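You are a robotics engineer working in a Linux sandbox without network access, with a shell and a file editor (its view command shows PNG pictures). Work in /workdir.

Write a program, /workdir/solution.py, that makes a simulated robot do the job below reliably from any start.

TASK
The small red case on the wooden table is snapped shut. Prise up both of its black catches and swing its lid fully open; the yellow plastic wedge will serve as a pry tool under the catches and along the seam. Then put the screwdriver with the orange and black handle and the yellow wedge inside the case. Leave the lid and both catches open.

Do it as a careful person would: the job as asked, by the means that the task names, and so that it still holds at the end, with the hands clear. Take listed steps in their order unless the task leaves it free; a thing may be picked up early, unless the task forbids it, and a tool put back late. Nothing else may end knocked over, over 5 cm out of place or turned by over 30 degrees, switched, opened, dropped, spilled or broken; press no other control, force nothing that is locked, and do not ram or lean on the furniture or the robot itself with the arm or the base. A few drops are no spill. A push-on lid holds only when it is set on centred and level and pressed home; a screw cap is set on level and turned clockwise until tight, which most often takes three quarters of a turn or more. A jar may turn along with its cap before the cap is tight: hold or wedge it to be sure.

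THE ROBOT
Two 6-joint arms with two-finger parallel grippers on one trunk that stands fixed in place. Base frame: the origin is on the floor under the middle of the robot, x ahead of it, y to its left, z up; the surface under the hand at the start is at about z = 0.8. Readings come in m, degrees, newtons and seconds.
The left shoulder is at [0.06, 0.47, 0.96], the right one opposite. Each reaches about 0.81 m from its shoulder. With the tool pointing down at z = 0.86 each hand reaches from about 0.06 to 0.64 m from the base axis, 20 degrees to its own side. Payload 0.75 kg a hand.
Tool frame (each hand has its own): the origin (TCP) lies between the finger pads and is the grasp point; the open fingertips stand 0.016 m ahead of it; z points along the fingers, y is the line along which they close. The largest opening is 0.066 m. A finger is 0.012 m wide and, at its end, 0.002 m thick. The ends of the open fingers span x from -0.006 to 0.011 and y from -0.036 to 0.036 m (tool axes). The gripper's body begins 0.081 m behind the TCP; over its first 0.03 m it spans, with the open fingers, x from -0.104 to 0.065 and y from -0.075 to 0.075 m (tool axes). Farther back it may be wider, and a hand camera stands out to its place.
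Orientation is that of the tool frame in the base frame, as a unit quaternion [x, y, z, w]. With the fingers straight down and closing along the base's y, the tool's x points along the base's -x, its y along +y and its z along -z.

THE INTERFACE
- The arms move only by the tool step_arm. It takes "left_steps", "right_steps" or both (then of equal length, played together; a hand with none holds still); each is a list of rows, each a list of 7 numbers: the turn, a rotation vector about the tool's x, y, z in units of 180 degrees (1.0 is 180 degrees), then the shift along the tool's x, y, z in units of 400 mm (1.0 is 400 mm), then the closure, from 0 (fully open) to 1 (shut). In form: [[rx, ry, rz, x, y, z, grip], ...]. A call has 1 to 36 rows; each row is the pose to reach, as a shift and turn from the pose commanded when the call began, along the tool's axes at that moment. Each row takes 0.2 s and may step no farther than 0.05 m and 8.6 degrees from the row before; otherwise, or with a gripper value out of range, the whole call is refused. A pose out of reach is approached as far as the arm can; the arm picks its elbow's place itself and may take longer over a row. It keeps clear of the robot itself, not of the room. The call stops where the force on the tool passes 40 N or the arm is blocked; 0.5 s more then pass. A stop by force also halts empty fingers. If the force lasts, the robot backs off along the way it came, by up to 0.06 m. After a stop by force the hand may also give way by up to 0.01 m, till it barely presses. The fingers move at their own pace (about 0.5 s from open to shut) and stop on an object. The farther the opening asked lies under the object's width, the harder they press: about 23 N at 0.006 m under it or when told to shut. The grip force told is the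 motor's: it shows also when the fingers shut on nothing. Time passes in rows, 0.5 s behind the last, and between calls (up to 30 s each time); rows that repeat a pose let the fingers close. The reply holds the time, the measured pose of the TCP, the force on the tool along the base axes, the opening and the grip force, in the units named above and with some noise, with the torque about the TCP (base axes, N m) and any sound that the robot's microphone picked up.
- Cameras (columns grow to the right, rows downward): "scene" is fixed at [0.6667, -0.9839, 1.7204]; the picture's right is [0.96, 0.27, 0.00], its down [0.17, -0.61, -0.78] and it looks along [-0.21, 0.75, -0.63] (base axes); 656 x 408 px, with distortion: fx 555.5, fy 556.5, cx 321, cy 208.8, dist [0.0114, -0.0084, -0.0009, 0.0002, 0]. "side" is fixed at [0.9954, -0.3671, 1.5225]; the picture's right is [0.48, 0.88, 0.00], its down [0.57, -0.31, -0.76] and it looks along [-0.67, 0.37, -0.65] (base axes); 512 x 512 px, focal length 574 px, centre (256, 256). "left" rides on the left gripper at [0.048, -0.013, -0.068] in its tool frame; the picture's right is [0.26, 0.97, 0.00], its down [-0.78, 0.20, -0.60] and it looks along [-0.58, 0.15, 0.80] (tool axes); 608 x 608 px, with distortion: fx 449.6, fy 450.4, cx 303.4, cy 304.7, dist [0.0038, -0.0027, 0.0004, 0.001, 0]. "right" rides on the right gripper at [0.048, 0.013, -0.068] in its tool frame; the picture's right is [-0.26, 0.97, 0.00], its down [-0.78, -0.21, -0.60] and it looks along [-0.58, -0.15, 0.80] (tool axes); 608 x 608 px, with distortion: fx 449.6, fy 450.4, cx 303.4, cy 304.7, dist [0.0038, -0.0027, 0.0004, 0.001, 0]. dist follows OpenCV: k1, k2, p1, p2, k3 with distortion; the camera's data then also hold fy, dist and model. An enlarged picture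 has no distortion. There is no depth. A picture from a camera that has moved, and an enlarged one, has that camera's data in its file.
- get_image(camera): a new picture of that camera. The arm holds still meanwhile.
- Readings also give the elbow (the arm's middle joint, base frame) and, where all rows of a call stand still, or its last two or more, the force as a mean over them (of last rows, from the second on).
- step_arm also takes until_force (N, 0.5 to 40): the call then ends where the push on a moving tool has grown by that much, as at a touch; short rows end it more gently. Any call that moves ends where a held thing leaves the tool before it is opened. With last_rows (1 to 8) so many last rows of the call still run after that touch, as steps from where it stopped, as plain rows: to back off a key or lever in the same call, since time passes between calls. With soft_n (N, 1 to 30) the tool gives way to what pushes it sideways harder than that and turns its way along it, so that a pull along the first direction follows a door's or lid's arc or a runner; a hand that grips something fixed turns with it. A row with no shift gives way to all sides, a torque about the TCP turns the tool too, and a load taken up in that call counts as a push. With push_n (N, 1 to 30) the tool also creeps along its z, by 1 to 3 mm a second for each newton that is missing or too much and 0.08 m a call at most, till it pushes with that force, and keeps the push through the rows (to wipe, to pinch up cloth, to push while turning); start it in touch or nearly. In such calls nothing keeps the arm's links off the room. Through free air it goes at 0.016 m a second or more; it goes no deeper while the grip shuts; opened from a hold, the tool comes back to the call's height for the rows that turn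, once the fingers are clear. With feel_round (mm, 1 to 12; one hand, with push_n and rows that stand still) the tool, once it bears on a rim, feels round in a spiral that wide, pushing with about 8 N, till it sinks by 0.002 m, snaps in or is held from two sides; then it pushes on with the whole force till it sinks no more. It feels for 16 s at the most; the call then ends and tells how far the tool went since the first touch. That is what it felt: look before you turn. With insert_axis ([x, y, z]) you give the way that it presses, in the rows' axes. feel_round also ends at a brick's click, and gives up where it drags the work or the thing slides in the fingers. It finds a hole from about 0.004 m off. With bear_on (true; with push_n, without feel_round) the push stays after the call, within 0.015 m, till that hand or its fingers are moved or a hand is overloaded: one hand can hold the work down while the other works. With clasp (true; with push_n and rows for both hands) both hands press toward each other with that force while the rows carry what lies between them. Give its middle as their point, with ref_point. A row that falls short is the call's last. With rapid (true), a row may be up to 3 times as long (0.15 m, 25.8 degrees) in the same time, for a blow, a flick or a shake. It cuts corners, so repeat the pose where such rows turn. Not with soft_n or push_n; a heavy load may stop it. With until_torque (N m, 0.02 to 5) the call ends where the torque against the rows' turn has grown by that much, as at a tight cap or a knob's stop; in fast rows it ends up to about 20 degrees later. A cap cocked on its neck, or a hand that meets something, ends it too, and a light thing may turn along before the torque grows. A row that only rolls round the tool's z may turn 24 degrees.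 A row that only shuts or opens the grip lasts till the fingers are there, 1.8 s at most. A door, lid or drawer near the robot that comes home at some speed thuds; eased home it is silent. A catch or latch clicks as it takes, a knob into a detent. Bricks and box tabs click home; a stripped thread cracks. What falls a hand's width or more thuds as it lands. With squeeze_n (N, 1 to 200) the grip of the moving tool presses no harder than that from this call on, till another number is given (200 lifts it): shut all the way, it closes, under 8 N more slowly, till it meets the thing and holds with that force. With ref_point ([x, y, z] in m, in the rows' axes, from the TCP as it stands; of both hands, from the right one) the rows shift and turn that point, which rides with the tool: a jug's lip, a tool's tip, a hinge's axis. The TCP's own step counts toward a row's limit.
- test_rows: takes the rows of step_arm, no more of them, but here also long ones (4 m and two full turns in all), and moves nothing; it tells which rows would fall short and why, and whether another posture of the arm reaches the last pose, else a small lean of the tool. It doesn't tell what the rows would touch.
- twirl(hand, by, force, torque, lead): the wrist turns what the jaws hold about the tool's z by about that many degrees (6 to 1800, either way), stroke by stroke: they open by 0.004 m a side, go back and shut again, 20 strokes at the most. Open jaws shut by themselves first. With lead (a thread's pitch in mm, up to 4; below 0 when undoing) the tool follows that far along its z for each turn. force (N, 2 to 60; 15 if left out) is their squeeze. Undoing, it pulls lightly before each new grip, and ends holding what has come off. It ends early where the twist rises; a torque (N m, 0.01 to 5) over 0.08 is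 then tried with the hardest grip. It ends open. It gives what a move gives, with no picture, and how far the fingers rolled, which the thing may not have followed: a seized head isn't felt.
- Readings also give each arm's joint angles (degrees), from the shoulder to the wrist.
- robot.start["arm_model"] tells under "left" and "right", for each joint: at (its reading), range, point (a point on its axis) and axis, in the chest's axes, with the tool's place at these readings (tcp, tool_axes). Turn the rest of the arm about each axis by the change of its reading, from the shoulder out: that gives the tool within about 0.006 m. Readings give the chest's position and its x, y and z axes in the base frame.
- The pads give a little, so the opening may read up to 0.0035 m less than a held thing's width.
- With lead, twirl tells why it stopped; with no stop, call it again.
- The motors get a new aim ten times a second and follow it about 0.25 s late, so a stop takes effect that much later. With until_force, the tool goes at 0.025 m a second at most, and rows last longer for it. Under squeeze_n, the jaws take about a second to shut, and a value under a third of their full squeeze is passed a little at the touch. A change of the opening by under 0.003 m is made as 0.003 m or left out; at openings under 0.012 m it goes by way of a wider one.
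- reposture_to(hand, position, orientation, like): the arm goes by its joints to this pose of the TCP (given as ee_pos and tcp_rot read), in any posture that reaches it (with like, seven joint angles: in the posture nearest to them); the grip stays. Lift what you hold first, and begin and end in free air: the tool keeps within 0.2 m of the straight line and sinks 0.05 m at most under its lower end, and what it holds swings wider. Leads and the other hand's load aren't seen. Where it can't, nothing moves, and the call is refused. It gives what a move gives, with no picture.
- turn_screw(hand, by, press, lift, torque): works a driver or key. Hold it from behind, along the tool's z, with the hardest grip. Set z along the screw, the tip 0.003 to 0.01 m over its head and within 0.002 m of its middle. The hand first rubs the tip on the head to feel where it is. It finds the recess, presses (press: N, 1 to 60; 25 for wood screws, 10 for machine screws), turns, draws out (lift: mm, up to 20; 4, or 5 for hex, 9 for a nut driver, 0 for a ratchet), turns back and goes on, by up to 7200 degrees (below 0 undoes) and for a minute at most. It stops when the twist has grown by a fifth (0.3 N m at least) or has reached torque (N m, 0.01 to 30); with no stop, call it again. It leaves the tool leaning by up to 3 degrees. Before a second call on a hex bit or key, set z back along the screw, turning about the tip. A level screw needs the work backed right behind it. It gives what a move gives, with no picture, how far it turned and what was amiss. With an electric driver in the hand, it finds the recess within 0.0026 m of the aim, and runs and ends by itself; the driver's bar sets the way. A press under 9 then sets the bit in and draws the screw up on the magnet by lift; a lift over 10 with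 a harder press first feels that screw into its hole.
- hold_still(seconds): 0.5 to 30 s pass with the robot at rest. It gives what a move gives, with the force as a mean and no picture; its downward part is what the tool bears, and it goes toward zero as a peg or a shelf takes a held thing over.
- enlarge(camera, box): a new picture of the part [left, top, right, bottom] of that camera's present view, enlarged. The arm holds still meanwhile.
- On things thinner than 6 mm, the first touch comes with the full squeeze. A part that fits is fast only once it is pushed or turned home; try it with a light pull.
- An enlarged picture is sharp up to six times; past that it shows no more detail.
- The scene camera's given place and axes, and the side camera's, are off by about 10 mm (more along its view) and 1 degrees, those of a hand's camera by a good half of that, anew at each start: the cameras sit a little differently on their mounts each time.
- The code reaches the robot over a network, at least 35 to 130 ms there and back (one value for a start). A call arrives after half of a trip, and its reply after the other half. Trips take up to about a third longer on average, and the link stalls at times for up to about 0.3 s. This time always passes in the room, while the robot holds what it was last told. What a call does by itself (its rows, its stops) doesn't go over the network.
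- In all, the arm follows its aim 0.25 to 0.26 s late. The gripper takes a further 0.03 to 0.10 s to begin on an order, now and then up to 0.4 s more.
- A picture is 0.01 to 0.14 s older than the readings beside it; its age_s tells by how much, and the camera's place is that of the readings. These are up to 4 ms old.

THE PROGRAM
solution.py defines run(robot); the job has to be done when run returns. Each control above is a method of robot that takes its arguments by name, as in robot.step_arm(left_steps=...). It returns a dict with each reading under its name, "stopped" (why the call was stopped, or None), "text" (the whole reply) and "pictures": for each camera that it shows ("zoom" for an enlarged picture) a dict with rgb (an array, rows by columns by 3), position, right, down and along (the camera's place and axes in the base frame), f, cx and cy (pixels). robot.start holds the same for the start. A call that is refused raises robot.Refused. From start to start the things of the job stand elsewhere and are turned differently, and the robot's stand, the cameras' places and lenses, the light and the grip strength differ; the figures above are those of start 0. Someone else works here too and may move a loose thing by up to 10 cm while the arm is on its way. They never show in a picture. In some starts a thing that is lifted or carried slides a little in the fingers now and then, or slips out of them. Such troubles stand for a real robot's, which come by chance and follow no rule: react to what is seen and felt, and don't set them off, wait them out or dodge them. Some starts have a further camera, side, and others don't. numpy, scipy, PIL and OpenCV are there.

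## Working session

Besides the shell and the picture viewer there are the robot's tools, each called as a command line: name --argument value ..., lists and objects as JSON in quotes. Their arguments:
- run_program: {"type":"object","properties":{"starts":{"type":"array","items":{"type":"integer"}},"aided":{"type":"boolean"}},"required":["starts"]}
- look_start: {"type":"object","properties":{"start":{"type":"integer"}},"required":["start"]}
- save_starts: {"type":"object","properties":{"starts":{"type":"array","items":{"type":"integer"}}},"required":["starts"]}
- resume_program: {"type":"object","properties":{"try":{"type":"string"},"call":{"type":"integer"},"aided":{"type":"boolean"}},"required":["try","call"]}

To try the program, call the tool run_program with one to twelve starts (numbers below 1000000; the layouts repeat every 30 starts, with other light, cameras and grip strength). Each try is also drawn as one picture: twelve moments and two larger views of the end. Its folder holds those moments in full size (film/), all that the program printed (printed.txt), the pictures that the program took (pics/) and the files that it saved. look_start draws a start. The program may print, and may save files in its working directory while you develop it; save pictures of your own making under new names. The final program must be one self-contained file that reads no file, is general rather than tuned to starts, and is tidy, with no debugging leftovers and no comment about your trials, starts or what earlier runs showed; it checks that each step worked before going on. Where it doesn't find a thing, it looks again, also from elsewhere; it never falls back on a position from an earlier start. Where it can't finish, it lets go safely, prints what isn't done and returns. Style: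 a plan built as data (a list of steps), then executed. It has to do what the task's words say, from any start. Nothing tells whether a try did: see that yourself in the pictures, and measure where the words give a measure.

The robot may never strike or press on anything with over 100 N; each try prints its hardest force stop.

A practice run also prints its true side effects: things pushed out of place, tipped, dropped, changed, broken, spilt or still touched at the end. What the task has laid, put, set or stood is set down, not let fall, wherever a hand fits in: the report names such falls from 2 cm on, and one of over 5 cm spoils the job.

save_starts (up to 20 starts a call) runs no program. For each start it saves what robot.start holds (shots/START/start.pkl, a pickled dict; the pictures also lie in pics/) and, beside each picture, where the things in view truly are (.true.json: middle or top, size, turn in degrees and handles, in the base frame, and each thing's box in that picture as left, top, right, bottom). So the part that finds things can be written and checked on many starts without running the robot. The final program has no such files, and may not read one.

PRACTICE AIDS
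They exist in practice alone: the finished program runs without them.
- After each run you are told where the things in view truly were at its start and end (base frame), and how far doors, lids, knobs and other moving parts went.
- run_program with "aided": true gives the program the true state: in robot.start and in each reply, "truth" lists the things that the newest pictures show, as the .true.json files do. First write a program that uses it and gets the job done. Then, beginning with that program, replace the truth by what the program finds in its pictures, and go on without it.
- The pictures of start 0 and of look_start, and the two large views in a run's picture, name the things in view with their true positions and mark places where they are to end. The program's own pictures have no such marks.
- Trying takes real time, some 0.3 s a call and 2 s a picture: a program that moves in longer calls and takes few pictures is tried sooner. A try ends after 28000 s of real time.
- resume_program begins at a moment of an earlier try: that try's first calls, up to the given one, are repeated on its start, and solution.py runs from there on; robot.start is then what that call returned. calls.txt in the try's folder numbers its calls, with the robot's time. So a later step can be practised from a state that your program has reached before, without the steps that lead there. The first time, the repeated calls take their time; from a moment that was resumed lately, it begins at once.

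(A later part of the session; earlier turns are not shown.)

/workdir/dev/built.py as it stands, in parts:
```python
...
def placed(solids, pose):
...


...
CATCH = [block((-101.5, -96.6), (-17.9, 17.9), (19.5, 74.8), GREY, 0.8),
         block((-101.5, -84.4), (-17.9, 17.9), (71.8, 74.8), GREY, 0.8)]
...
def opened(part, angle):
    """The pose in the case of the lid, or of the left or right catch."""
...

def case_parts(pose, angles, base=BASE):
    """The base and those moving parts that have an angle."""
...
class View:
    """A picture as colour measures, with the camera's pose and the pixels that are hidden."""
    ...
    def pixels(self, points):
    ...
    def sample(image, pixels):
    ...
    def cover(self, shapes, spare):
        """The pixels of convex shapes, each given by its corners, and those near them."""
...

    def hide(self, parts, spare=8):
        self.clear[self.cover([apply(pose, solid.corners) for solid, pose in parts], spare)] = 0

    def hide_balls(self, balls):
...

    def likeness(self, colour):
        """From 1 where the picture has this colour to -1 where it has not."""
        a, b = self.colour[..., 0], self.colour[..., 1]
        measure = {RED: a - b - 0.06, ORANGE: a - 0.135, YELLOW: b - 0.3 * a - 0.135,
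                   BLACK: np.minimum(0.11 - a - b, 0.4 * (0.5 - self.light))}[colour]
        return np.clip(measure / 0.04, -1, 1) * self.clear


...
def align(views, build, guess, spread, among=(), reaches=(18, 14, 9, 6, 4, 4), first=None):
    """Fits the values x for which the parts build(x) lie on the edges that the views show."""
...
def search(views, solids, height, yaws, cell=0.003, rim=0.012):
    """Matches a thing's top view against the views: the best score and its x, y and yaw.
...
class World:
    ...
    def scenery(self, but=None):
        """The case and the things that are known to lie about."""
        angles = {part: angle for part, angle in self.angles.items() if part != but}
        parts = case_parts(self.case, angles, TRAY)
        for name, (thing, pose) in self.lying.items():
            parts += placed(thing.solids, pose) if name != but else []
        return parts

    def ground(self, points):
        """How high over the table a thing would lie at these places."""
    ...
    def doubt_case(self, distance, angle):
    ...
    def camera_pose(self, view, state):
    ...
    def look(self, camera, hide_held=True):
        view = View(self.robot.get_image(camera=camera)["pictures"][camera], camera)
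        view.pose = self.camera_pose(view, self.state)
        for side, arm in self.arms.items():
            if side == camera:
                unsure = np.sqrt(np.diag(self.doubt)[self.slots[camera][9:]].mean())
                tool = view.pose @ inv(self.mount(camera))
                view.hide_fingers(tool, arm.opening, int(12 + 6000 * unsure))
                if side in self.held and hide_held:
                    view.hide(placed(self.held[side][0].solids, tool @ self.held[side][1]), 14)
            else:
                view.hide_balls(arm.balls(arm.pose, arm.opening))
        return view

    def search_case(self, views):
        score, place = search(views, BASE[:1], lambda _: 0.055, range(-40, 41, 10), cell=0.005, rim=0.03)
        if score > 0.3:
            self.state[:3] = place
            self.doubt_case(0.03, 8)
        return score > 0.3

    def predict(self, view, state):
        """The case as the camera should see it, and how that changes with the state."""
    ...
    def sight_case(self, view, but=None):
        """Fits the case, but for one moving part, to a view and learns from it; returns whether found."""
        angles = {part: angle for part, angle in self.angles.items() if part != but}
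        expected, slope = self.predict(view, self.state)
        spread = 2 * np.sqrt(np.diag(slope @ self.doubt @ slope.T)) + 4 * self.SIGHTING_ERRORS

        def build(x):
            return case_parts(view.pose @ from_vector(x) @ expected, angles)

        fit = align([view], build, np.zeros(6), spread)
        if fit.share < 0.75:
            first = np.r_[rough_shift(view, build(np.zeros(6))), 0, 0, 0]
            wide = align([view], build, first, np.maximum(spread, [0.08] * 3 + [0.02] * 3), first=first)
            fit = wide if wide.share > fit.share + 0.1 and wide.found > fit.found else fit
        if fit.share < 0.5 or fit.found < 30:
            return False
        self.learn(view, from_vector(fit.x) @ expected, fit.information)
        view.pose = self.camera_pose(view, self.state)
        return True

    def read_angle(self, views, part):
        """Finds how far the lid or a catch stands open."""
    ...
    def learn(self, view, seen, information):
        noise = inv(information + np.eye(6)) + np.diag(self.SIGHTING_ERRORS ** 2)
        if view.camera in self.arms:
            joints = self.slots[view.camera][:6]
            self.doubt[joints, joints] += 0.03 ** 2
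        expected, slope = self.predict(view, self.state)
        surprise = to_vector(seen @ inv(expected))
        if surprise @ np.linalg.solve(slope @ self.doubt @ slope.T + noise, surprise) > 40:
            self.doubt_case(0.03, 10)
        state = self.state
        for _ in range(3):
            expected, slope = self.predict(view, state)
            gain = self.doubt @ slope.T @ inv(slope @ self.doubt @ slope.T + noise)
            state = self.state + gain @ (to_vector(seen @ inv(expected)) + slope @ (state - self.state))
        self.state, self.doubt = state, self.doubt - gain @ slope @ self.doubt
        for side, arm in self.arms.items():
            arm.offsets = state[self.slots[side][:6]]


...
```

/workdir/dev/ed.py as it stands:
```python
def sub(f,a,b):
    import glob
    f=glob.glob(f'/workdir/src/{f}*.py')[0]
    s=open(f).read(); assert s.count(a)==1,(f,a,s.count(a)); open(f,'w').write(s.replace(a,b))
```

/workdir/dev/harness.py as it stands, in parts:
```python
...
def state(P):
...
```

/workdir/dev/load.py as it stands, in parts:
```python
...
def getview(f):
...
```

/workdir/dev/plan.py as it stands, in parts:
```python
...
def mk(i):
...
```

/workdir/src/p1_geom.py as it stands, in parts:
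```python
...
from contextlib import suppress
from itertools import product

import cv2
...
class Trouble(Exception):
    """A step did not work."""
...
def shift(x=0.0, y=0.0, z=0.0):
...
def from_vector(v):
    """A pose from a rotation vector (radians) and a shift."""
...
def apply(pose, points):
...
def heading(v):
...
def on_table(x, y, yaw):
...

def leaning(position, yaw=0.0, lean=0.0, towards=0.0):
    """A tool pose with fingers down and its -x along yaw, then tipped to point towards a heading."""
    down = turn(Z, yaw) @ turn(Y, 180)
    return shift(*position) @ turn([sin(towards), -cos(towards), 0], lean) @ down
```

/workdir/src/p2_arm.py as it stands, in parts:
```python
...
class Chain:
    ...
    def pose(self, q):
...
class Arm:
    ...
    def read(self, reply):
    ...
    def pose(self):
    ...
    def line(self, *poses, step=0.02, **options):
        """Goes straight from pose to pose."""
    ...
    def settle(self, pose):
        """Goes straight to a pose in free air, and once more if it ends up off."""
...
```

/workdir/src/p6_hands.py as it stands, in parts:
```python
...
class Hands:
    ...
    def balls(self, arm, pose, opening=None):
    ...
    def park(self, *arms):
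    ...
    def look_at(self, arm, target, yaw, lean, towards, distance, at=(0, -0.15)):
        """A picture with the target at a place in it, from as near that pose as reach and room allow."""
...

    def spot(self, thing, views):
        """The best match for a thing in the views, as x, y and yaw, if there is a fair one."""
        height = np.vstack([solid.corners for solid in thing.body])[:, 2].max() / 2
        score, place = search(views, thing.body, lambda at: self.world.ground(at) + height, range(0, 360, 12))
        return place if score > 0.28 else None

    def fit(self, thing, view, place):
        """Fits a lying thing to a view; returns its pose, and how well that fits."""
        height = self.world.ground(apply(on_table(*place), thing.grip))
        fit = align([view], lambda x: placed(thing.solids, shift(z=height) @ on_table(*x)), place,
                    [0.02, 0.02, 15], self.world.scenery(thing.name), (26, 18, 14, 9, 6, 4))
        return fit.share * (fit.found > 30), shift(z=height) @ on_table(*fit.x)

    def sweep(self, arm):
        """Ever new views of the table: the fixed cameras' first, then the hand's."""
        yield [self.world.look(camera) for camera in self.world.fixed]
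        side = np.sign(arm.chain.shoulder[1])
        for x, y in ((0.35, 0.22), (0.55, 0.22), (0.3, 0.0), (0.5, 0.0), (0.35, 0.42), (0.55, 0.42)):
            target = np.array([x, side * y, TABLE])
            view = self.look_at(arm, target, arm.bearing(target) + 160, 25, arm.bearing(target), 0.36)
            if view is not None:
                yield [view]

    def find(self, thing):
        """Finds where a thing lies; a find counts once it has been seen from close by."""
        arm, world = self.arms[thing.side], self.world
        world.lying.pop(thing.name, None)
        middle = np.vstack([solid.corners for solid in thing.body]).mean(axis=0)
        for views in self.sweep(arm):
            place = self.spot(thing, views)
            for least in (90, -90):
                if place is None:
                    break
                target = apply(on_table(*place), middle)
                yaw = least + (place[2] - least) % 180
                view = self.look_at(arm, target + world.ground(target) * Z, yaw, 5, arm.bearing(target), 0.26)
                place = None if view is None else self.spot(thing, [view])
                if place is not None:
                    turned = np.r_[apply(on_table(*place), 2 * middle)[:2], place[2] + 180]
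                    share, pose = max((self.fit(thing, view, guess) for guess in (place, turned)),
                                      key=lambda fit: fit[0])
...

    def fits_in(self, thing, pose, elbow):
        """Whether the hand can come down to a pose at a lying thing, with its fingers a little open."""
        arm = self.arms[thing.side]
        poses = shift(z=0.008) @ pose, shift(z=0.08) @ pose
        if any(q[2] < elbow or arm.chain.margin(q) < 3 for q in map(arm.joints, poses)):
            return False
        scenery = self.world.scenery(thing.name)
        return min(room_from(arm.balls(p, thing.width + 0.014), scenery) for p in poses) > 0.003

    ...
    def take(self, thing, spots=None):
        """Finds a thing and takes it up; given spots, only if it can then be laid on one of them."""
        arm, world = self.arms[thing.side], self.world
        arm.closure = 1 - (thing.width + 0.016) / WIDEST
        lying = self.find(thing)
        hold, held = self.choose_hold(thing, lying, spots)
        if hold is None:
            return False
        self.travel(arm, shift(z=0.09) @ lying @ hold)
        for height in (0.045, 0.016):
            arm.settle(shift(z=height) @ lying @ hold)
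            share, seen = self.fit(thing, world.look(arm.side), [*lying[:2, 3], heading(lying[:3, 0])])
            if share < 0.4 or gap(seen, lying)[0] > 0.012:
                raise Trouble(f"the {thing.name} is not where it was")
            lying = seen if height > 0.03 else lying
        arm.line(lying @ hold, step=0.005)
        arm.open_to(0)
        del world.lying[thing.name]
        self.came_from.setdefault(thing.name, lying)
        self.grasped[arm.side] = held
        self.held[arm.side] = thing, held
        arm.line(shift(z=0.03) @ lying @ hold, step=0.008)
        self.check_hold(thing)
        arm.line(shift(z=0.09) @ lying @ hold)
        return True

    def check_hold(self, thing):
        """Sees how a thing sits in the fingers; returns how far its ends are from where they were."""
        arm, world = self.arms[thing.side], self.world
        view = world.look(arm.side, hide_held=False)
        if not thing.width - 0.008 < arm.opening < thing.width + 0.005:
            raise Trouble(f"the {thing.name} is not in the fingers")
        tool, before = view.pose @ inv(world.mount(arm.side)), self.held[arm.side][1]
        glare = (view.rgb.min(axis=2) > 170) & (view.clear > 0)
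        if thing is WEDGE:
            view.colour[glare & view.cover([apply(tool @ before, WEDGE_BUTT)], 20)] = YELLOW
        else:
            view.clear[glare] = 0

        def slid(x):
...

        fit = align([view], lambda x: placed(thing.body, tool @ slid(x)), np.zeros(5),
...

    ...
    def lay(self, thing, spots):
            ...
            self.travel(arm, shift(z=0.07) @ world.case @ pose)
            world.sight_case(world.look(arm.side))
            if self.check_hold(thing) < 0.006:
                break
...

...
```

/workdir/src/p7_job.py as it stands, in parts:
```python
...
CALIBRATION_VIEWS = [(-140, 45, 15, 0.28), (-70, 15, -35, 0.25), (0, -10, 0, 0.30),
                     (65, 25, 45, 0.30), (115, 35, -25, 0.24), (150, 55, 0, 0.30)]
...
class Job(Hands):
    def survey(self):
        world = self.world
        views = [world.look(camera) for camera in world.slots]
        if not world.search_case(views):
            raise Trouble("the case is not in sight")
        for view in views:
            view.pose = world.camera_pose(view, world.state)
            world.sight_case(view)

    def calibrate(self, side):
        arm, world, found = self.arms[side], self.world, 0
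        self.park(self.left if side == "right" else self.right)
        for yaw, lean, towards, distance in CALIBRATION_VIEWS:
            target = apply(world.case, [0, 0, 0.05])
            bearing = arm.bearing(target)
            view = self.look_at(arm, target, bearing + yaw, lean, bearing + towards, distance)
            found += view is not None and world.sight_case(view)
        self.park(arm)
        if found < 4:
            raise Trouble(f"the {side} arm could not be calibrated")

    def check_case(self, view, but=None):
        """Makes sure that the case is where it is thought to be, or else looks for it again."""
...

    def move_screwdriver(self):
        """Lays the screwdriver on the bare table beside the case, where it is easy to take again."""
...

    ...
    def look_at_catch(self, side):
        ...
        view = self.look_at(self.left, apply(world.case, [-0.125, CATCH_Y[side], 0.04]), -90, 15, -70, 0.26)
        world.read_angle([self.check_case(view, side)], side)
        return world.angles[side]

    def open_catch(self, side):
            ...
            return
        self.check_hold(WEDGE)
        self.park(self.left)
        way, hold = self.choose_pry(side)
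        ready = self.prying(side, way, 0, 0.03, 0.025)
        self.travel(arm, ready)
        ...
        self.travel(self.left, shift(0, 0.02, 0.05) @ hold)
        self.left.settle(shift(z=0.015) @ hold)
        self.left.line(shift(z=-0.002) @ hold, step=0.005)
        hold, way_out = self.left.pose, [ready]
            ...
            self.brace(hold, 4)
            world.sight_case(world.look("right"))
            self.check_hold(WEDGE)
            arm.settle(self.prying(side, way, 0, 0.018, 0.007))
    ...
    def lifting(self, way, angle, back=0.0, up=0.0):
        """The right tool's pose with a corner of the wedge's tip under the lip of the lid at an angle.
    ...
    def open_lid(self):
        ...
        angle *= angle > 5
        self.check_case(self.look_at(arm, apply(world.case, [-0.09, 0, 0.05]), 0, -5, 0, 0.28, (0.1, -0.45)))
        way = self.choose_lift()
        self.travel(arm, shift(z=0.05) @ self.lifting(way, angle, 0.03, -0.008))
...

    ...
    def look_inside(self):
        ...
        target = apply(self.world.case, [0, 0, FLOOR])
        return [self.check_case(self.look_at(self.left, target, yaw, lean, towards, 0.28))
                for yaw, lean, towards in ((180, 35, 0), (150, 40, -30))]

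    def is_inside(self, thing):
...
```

View /workdir/runs/022_start1/film.png

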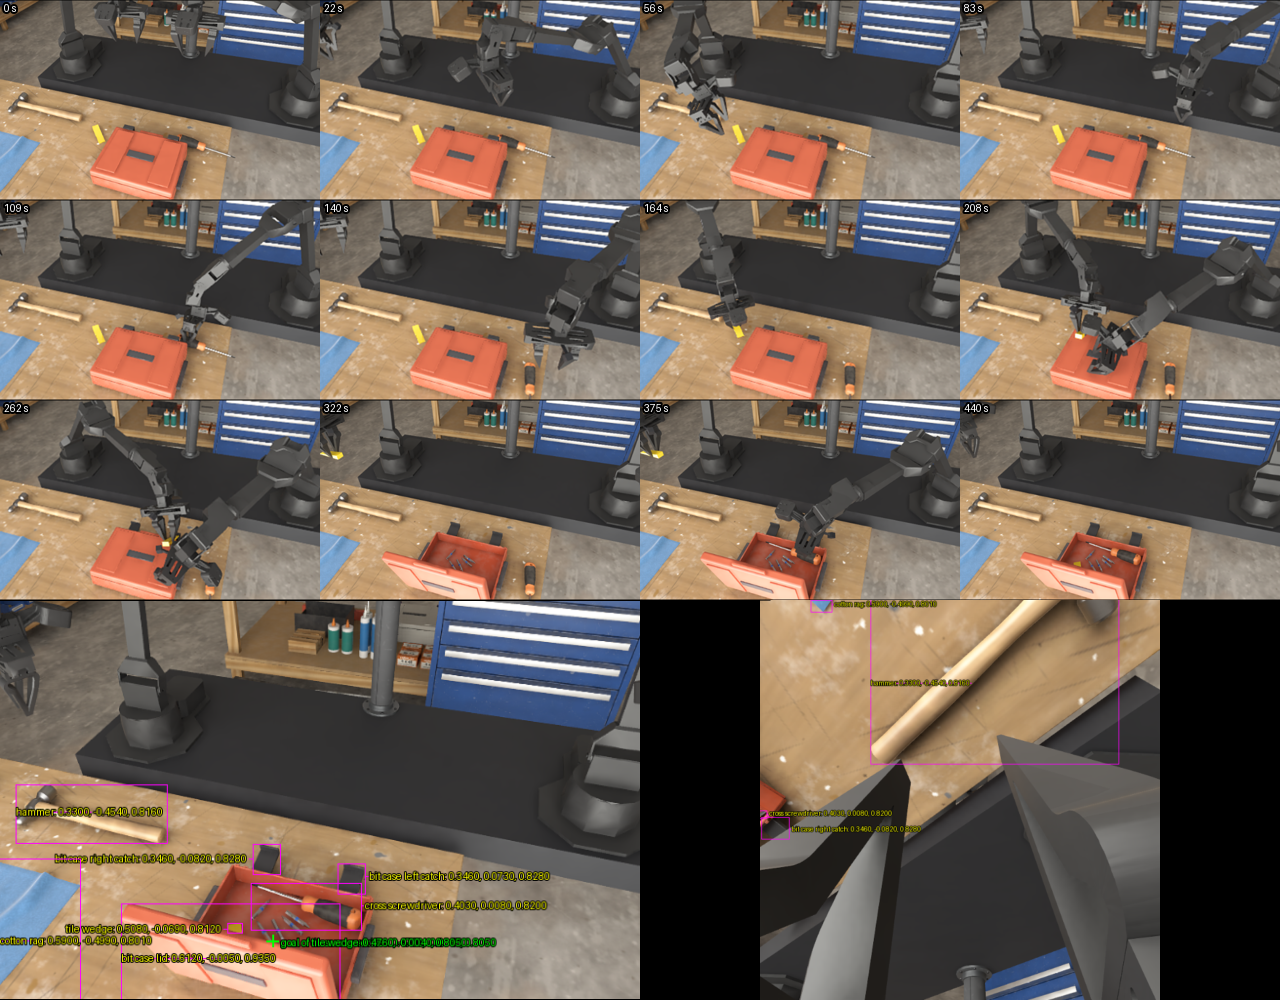

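```bash
cd /workdir; grep -h "learn innov" runs/022_start*/out.txt | awk '{for(i=1;i<=NF;i++) if($i=="chi" && $(i+1)>8) print}' | cut -c1-140; grep -h "angle \|search\|fit#.* fit \|!!" runs/022_start6/out.txt | cut -c1-170 | sed 's/ case\[.*\] -*[0-9.]* |/|/'; cd runs/022_start1/fits; python /workdir/dev/mont.py /workdir/dev/a.png 4 420 058.jpg 059.jpg 060.jpg 062.jpg 066.jpg 070.jpg 042.jpg 049.jpg
```

```text
    learn innov [ 0.2 -3.6 -0.8] [ 0.7 -0.1  0.2] chi 18 case [ 0.471 -0.001  0.204]
    learn innov [ 1.8 -3.1  0.3] [ 0.3 -0.   0.6] chi 25 case [ 0.472 -0.002  0.235]
    learn innov [ 1.7 -2.9  0.3] [0.4 0.2 0.3] chi 16 case [ 0.472 -0.002  0.274]
    learn innov [ 0.8  0.2 -0.2] [ 0.1 -0.3 -0.6] chi 13 case [ 0.469  0.008 -0.11 ]
    search ['scene', 'right', 'left', 'side'] 1 0.69 [0.455 0.02  0.   ]
    search ['scene', 'side'] 3 0.58 [  0.267   0.223 348.   ]
    search ['left'] 3 0.73 [  0.27    0.223 348.   ]
    fit#17 fit left@37 found 86 share 0.79 x [  0.274   0.223 344.076]
    fit#18 fit left@37 found 37 share 0.28 x [  0.276   0.222 523.432]
    search ['scene', 'side'] 1 0.8 [  0.345  -0.212 300.   ]
    search ['right'] 1 0.81 [  0.345  -0.212 300.   ]
    fit#19 fit right@43 found 110 share 1.00 x [  0.344  -0.216 295.922]
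    fit#20 fit right@43 found 83 share 0.75 x [  0.31   -0.144 475.237]
    fit#21 fit right@46 found 108 share 1.00 x [  0.344  -0.215 -64.071]
    fit#22 fit right@48 found 110 share 1.00 x [  0.344  -0.216 -64.06 ]
    angle right 0.0 L0 R0 lid0| 70 66 31 24 19 15 13 10 9 7 6 5 6 7 6 8 8 8 7 6 5 7 6 6 5 5 6 6 6 6 6 6 6
    angle right 80.0 L0 R80.0 lid0| 6 6 6 7 7 9 10 14 22 23 23 23 24 24 23 23 25 25 25 24 24 24 24 24 23 24 37 38 40 46 43 52 53
    angle left 0.0 L0 R80.0 lid0| 64 62 33 29 28 28 28 19 9 8 6 16 17 6 7 25 10 9 9 8 7 7 7 7 6 6 8 8 8 8 8 8 7
    angle left 80.0 L80.0 R80.0 lid0| 11 12 14 14 19 24 25 26 24 25 23 40 38 21 21 41 40 26 28 26 26 26 26 26 25 31 38 40 42 45 53 58 59
    angle lid 0.0 L80.0 R80.0 lid0| 97 94 72 55 50 42 26 19 17 19 19 25 23 17 12 12 5 4 4 3 3 12 18 12 9 6 6 5 4 13 18 6 3
    angle lid 105.0 L80.0 R80.0 lid105.0| 36 28 23 20 19 17 16 20 20 14 12 11 9 5 7 7 8 6 7 7 6 5 4 21 18 11 4 14 15 7 23 33 54
    search ['scene', 'side'] 3 0.62 [  0.267   0.223 348.   ]
    search ['left'] 3 0.71 [  0.27    0.223 348.   ]
    fit#44 fit left@131 found 90 share 0.81 x [  0.273   0.221 344.077]
    fit#45 fit left@131 found 35 share 0.27 x [  0.276   0.22  524.512]
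    fit#46 fit left@134 found 76 share 0.66 x [  0.273   0.223 -15.892]
    fit#47 fit left@136 found 57 share 0.52 x [  0.273   0.223 -15.806]
    search ['scene', 'side'] 3 0.45 [  0.336   0.094 348.   ]
    search ['left'] 3 0.49 [0.333 0.082 0.   ]
    fit#51 fit left@153 found 6 share 0.10 x [0.338 0.083 4.212]
    fit#52 fit left@153 found 8 share 0.09 x [  0.341   0.083 170.837]
    search ['left'] 3 0.44 [ 0.528  0.064 96.   ]
    fit#53 fit left@155 found 33 share 0.25 x [ 0.527  0.066 88.716]
    fit#54 fit left@155 found 74 share 0.71 x [  0.526   0.068 277.374]
    search ['scene', 'side'] 1 0.64 [ 0.519 -0.041 36.   ]
    search ['right'] 1 0.84 [  0.453  -0.092 216.   ]
    fit#60 fit right@176 found 110 share 1.00 x [  0.45   -0.087 209.992]
    fit#61 fit right@176 found 72 share 0.65 x [  0.52   -0.046 390.011]
```

View /workdir/dev/a.png

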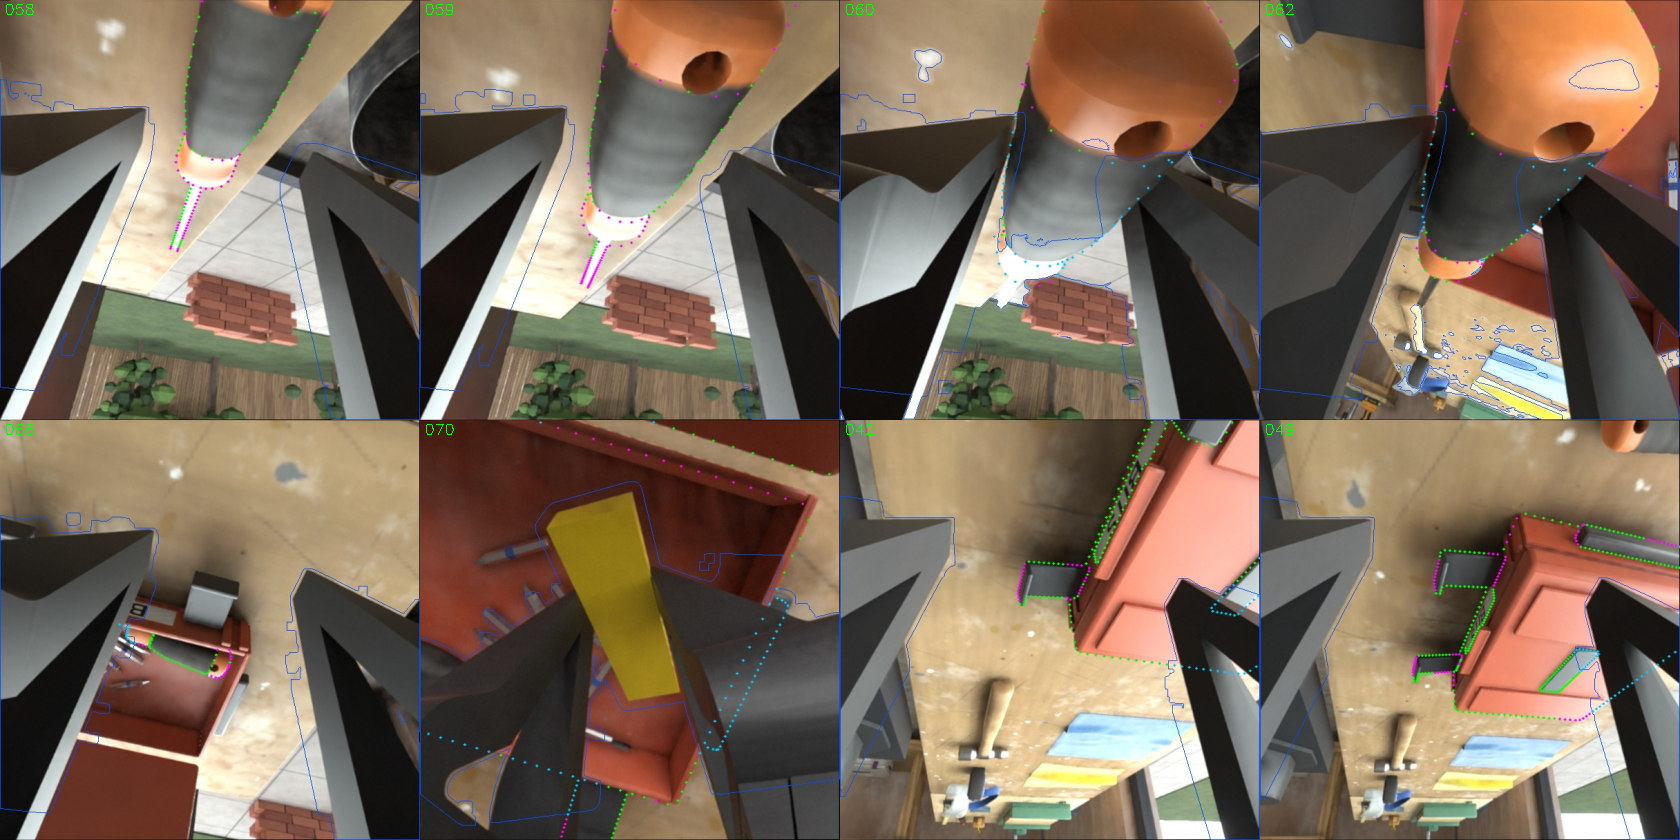

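```bash
cd /workdir; cat > dev/t24.py <<'E'
from load import *
import load,re
V=[]
for run in ('022_start1','022_start6'):
    for m in re.finditer(r'sight_case left@(\d+) .*\n.*\n    angle (right|left) ([\d.]+)',open(f'runs/{run}/out.txt').read()):
        v=getview(f'runs/{run}/views/{int(m[1]):03d}_left.pkl'); C=on_table(*v.d['state'][:3]); ang=dict(v.d['angles']); ang[m[2]]=float(m[3])
        e=inv(v.pose)@C; f=align([v],lambda x:case_parts(v.pose@from_vector(x)@e,{'lid':0}),np.zeros(6),[.01]*3+[.003]*3); C=v.pose@from_vector(f.x)@e
        V.append((v,C,ang))
        for side in ('left','right'):
            if ang[side]>50:
                g=align([v],lambda x:placed(CATCH,C@shift(*x[:3])@opened(side,80+x[3])),np.zeros(4),[.003,.002,.003,.01],case_parts(C,{'lid':0}),(9,6,4,4))
                print(run,m[1],side,g.found,round(g.share,2),(g.x[:3]*1000).round(1))
for run,cs in (('022_start1',(180,182,186)),('022_start6',(153,155))):
    for c in cs:
        v=getview(f'runs/{run}/views/{c:03d}_left.pkl'); t=v.d['truth']['cross screwdriver']; S=on_table(*t['centre'][:2],t['yaw'])@shift(-.054,0,.005); C=on_table(*v.d['state'][:3])
        g=lambda P:View.sample(v.colour,v.pixels(P)[None])[0,:,:2].round(2).tolist()
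        print(c,'orange',g(apply(S,[[-.04,.006,.028],[.04,0,.026]])),'red',g(apply(C,[[0,.08,.005],[0,-.09,.005],[.08,.0,.005]])))
E
python dev/t24.py
```

```text
022_start1 111 right 29 0.58 [-0.8 -0.4 -0.9]
022_start1 113 right 27 0.52 [ 1.1 -0.1 -1.1]
022_start1 134 left 26 0.53 [ 0.6 -0.2 -0.6]
022_start1 134 right 26 0.5 [ 1.1 -0.  -1.3]
022_start6 82 right 30 0.61 [ 0.1 -0.4 -1.1]
022_start6 84 right 28 0.53 [ 0.5 -0.1 -0.9]
022_start6 107 left 33 0.69 [ 0.  -0.7 -0.9]
022_start6 107 right 28 0.53 [ 0.4 -0.1 -0.9]
180 orange [[0.09000000357627869, 0.07000000029802322], [0.1899999976158142, 0.11999999731779099]] red [[0.0, 0.0], [0.0, 0.0], [0.0, 0.0]]
182 orange [[0.05999999865889549, 0.03999999910593033], [0.10000000149011612, 0.05999999865889549]] red [[0.10999999940395355, 0.019999999552965164], [-0.009999999776482582, 0.0], [0.2199999988079071, 0.05999999865889549]]
186 orange [[0.029999999329447746, 0.019999999552965164], [0.1899999976158142, 0.11999999731779099]] red [[0.029999999329447746, 0.019999999552965164], [0.019999999552965164, 0.009999999776482582], [0.17000000178813934, 0.03999999910593033]]
153 orange [[0.0, 0.0], [0.0, 0.0]] red [[0.0, 0.0], [0.0, 0.0], [0.0, 0.0]]
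155 orange [[0.09000000357627869, 0.05000000074505806], [0.23999999463558197, 0.10999999940395355]] red [[0.20999999344348907, 0.05000000074505806], [-0.0, 0.009999999776482582], [0.09000000357627869, 0.03999999910593033]]
```

```bash
cd /workdir; python - <<'E'
import sys; sys.path.insert(0,'dev')
from ed import sub
sub('p4','''    def likeness(self, colour):''','''    def glare(self):
        return (self.rgb.min(axis=2) > 170) & (self.clear > 0)

    def likeness(self, colour):''')
sub('p4','''ORANGE: a - 0.135, YELLOW: b - 0.3 * a - 0.135,
                   BLACK''','''ORANGE: np.minimum(a - 0.135, 2 * b - 0.65 * a),
                   YELLOW: b - 0.3 * a - 0.135, BLACK''')
sub('p6','''        glare = (view.rgb.min(axis=2) > 170) & (view.clear > 0)
        if thing is WEDGE:
            view.colour[glare & view.cover([apply(tool @ before, WEDGE_BUTT)], 20)] = YELLOW
        else:
            view.clear[glare] = 0
''','''        if thing is WEDGE:
            view.colour[view.glare() & view.cover([apply(tool @ before, WEDGE_BUTT)], 20)] = YELLOW
        else:
            view.clear[view.glare()] = 0
''')
s=open('src/p6_hands.py').read(); a=s.index('    def spot('); b=s.index('    def fits_in')
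s=s[:a]+'''    def spot(self, thing, views):
        """The best match for a thing in the views, as x, y and yaw, if there is a fair one."""
        world, height = self.world, np.vstack([solid.corners for solid in thing.body])[:, 2].max() / 2
        dark = [part for part in case_parts(world.case, world.angles) if part[0].colour == GREY]
        views = [view.without(dark) for view in views]
        score, place = search(views, thing.body, lambda at: world.ground(at) + height, range(0, 360, 12))
        return place if score > 0.28 else None

    def fit(self, thing, view, place):
        """Fits a lying thing to a view; returns how well that fits, and its pose."""
        height = self.world.ground(apply(on_table(*place), thing.grip))
        if thing is SCREWDRIVER:
            view.clear[view.glare()] = 0
        fit = align([view], lambda x: placed(thing.solids, shift(z=height) @ on_table(*x)), place,
                    [0.02, 0.02, 15], self.world.scenery(thing.name), (26, 18, 14, 9, 6, 4))
        return fit.share * min(1, fit.found / 40), shift(z=height) @ on_table(*fit.x)

    def guesses(self, thing):
        """Where a thing may be: where it last lay, or what the fixed cameras and then the hand's show."""
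        arm, world = self.arms[thing.side], self.world
        if thing.name in world.lying:
            yield place_of(world.lying.pop(thing.name)[1])
        yield self.spot(thing, [world.look(camera) for camera in world.fixed])
        for x, y in ((0.35, 0.22), (0.55, 0.22), (0.3, 0.0), (0.5, 0.0), (0.35, 0.42), (0.55, 0.42)):
            target = np.array([x, y * np.sign(arm.chain.shoulder[1]), TABLE])
            view = self.look_at(arm, target, arm.bearing(target) + 160, 25, arm.bearing(target), 0.36)
            yield view and self.spot(thing, [view])

    def find(self, thing):
        """Finds where a thing lies; a find counts once it has been seen from close by, along its length."""
        arm, world = self.arms[thing.side], self.world
        middle = np.vstack([solid.corners for solid in thing.body]).mean(axis=0)
        for place in self.guesses(thing):
            for least in (90, -90):
                if place is None:
                    break
                target, yaw = apply(on_table(*place), middle), least + (place[2] - least) % 180
                view = self.look_at(arm, target + world.ground(target) * Z, yaw, 5, arm.bearing(target), 0.26)
                if view is None:
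                    continue
                tried, place = [place], self.spot(thing, [view])
                if place is not None:
                    tried += [place, np.r_[apply(on_table(*place), 2 * middle)[:2], place[2] + 180]]
                share, pose = max((self.fit(thing, view, guess) for guess in tried), key=lambda fit: fit[0])
                if share > 0.6:
                    world.lying[thing.name] = thing, pose
                    return pose
        raise Trouble(f"the {thing.name} is not to be found")

'''+s[b:]
open('src/p6_hands.py','w').write(s)
sub('p6','world.look(arm.side), [*lying[:2, 3], heading(lying[:3, 0])])','world.look(arm.side), place_of(lying))')
sub('p1','''def leaning(''','''def place_of(pose):
    return np.r_[pose[:2, 3], heading(pose[:3, 0])]


def leaning(''')
sub('p1','''from itertools import product
''','''from copy import copy
from itertools import product
''')
sub('p4','''    def hide(self, parts, spare=8):
        self.clear[self.cover([apply(pose, solid.corners) for solid, pose in parts], spare)] = 0
''','''    def without(self, parts, spare=2):
        """The same view with placed solids hidden."""
        view = copy(self)
        view.clear = self.clear * ~self.cover([apply(pose, solid.corners) for solid, pose in parts], spare)
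        return view
''')
sub('p5','''                    view.hide(placed(self.held[side][0].solids, tool @ self.held[side][1]), 14)
''','''                    view = view.without(placed(self.held[side][0].solids, tool @ self.held[side][1]), 14)
''')
sub('p5','''        if fit.share < 0.5 or fit.found < 30:
            return False
        self.learn(view, from_vector(fit.x) @ expected, fit.information)
        view.pose = self.camera_pose(view, self.state)
        return True
''','''        if fit.share > 0.5 and fit.found > 40:
            self.learn(view, from_vector(fit.x) @ expected, fit.information)
            view.pose = self.camera_pose(view, self.state)
        return fit.share > 0.5

    def find_case(self, cameras):
        """Searches the cameras' pictures for the case, wherever it may stand."""
        views = [self.look(camera) for camera in cameras]
        score, place = search(views, BASE[:1], lambda _: 0.055, range(-40, 41, 10), cell=0.005, rim=0.03)
        if score > 0.3:
            self.doubt[:3], self.doubt[:, :3] = 0, 0
            self.doubt_case(0.03, 8)
            self.believe(np.r_[place, self.state[3:]], self.doubt)
        if score <= 0.3 or not any([self.sight_case(view) for view in views]):
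            raise Trouble("the case is not in sight")

    def check_case(self, *views, but=None):
        """Makes sure that the case is still where it was: in these views, or else the fixed cameras'."""
        before = self.case
        if not any([self.sight_case(view, but) for view in views or map(self.look, self.fixed) if view]):
            if not (views and any([self.sight_case(self.look(camera), but) for camera in self.fixed])):
                self.find_case(self.fixed)
            raise Trouble("the case was not seen where it had been")
        if gap(before, self.case)[0] > 0.012 or gap(before, self.case)[1] > 4:
            raise Trouble("the case has moved")
''')
sub('p5','''    def search_case(self, views):
        score, place = search(views, BASE[:1], lambda _: 0.055, range(-40, 41, 10), cell=0.005, rim=0.03)
        if score > 0.3:
            self.state[:3] = place
            self.doubt_case(0.03, 8)
        return score > 0.3

''','')
sub('p5','''        self.state, self.doubt = state, self.doubt - gain @ slope @ self.doubt
        for side, arm in self.arms.items():
''','''        self.believe(state, self.doubt - gain @ slope @ self.doubt)

    def believe(self, state, doubt):
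        self.state, self.doubt = state, doubt.copy()
        for side, arm in self.arms.items():
''')
sub('p5','''        angles = {part: angle for part, angle in self.angles.items() if part != but}
        expected, slope = self.predict(view, self.state)
''','''        angles = {part: angle for part, angle in self.angles.items() if part != but}
        view.pose = self.camera_pose(view, self.state)
        expected, slope = self.predict(view, self.state)
''')
s=open('src/p7_job.py').read(); a=s.index('    def survey'); b=s.index('    def move_screwdriver')
s=s[:a]+'''    def survey(self):
        self.world.find_case(self.world.slots)

    def calibrate(self, side):
        """Learns an arm's errors from views of the case; they count if the case stood still meanwhile."""
        arm, world, found = self.arms[side], self.world, 0
        self.park(self.left if side == "right" else self.right)
        before = world.state, world.doubt.copy()
        for yaw, lean, towards, distance in CALIBRATION_VIEWS:
            target = apply(world.case, [0, 0, 0.05])
            bearing = arm.bearing(target)
            view = self.look_at(arm, target, bearing + yaw, lean, bearing + towards, distance)
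            found += view is not None and world.sight_case(view)
        self.park(arm)
        after = world.state, world.doubt
        world.believe(*before)
        world.check_case()
        if found < 4:
            raise Trouble("too few views showed the case")
        world.believe(*after)

'''+s[b:]
open('src/p7_job.py','w').write(s)
sub('p7','''        world.read_angle([self.check_case(view, side)], side)
''','''        world.check_case(view, but=side)
        world.read_angle([view], side)
''')
sub('p7','''        self.left.settle(shift(z=0.015) @ hold)
''','''        world.check_case(world.look("right"))
        self.left.settle(shift(z=0.015) @ hold)
''')
sub('p7','''            world.sight_case(world.look("right"))
''','''            world.check_case(world.look("right"))
''')
sub('p7','''        self.check_case(self.look_at(arm, apply(world.case, [-0.09, 0, 0.05]), 0, -5, 0, 0.28, (0.1, -0.45)))
''','''        world.check_case(self.look_at(arm, apply(world.case, [-0.09, 0, 0.05]), 0, -5, 0, 0.28, (0.1, -0.45)))
''')
sub('p7','''        self.check_hold(WEDGE)
        arm.line(self.lifting(way, angle, 0.03, -0.008), free=True)
''','''        self.check_hold(WEDGE)
        world.check_case()
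        arm.line(self.lifting(way, angle, 0.03, -0.008), free=True)
''')
sub('p7','''        return [self.check_case(self.look_at(self.left, target, yaw, lean, towards, 0.28))
                for yaw, lean, towards in ((180, 35, 0), (150, 40, -30))]
''','''        views = [self.look_at(self.left, target, yaw, lean, towards, 0.28)
                 for yaw, lean, towards in ((180, 35, 0), (150, 40, -30))]
        self.world.check_case(*views)
        return [view for view in views if view]
''')
sub('p6','''            world.sight_case(world.look(arm.side))
''','''            world.check_case()
''')
E
cat > dev/t25.py <<'E'
from plan import *
for i in range(20):
    J,W,S=mk(i); st=J.world.robot.start; V=[View(st['pictures'][c],c) for c in J.world.fixed]; out=[i,len(V)]
    for v in V: 
        for a in J.arms.values(): v.hide_balls(a.balls(a.pose,a.opening))
    J.world.robot.get_image=lambda camera:st
    J.world.find_case(J.world.slots); out+=[J.world.state[:3]]
    for v in V: v.pose=J.world.camera_pose(v,J.world.state)
    import load
    for th,T in ((WEDGE,W),(SCREWDRIVER,S)):
      for VV in (V,V[:1]):
        os_=load.search; R=[]; load.search=lambda *a,**k:(R.append(os_(*a,**k)),R[-1])[1]; J.spot(th,VV); load.search=os_
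        sc,pl=R[0]; c=th.grip if th is SCREWDRIVER else [-.04,0,0]; out+=[f'{sc:.2f}',round(1000*norm((apply(on_table(*pl),c)-apply(T,c))[:2])),'|']
    print(*out)
E
python dev/t25.py
```

```text
0 2 [ 0.511 -0.023  0.156] 0.80 6 | 0.83 4 | 0.49 5 | 0.48 2 |
1 2 [0.471 0.    0.769] 0.83 5 | 0.79 1 | 0.59 1 | 0.47 3 |
2 2 [0.525 0.046 0.425] 0.78 9 | 0.75 13 | 0.57 9 | 0.70 8 |
3 2 [ 0.471 -0.065 -0.752] 0.79 0 | 0.78 4 | 0.52 7 | 0.43 8 |
4 2 [ 0.463 -0.105  0.044] 0.84 10 | 0.86 13 | 0.59 10 | 0.60 10 |
5 2 [0.469 0.042 0.185] 0.80 2 | 0.81 1 | 0.50 9 | 0.60 9 |
6 2 [0.471 0.01  0.198] 0.80 5 | 0.83 2 | 0.57 11 | 0.59 8 |
7 2 [ 0.422 -0.021 -0.187] 0.71 5 | 0.62 7 | 0.38 3 | 0.34 10 |
8 2 [ 0.471  0.012 -0.129] 0.80 8 | 0.79 10 | 0.56 6 | 0.72 7 |
9 2 [ 0.46  -0.028  0.369] 0.79 9 | 0.75 8 | 0.50 11 | 0.48 12 |
10 2 [0.484 0.044 0.411] 0.80 16 | 0.83 16 | 0.52 8 | 0.61 5 |
11 2 [ 0.522  0.034 -0.257] 0.76 13 | 0.78 15 | 0.60 10 | 0.68 10 |
12 2 [0.47  0.019 0.333] 0.81 7 | 0.85 8 | 0.55 7 | 0.66 12 |
13 2 [ 0.513 -0.021  0.014] 0.76 3 | 0.85 3 | 0.53 6 | 0.41 9 |
14 2 [0.458 0.024 0.378] 0.78 11 | 0.83 11 | 0.55 11 | 0.50 7 |
15 2 [ 0.475 -0.002  0.801] 0.78 10 | 0.87 10 | 0.55 8 | 0.45 7 |
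16 2 [ 0.531 -0.017 -0.136] 0.64 10 | 0.77 9 | 0.47 9 | 0.39 3 |
17 2 [ 0.476  0.011 -0.138] 0.81 6 | 0.80 7 | 0.51 9 | 0.49 3 |
18 2 [ 0.532 -0.016  0.532] 0.77 19 | 0.65 20 | 0.43 17 | 0.61 10 |
19 2 [ 0.409 -0.064 -0.155] 0.75 17 | 0.74 16 | 0.59 11 | 0.67 11 |
```

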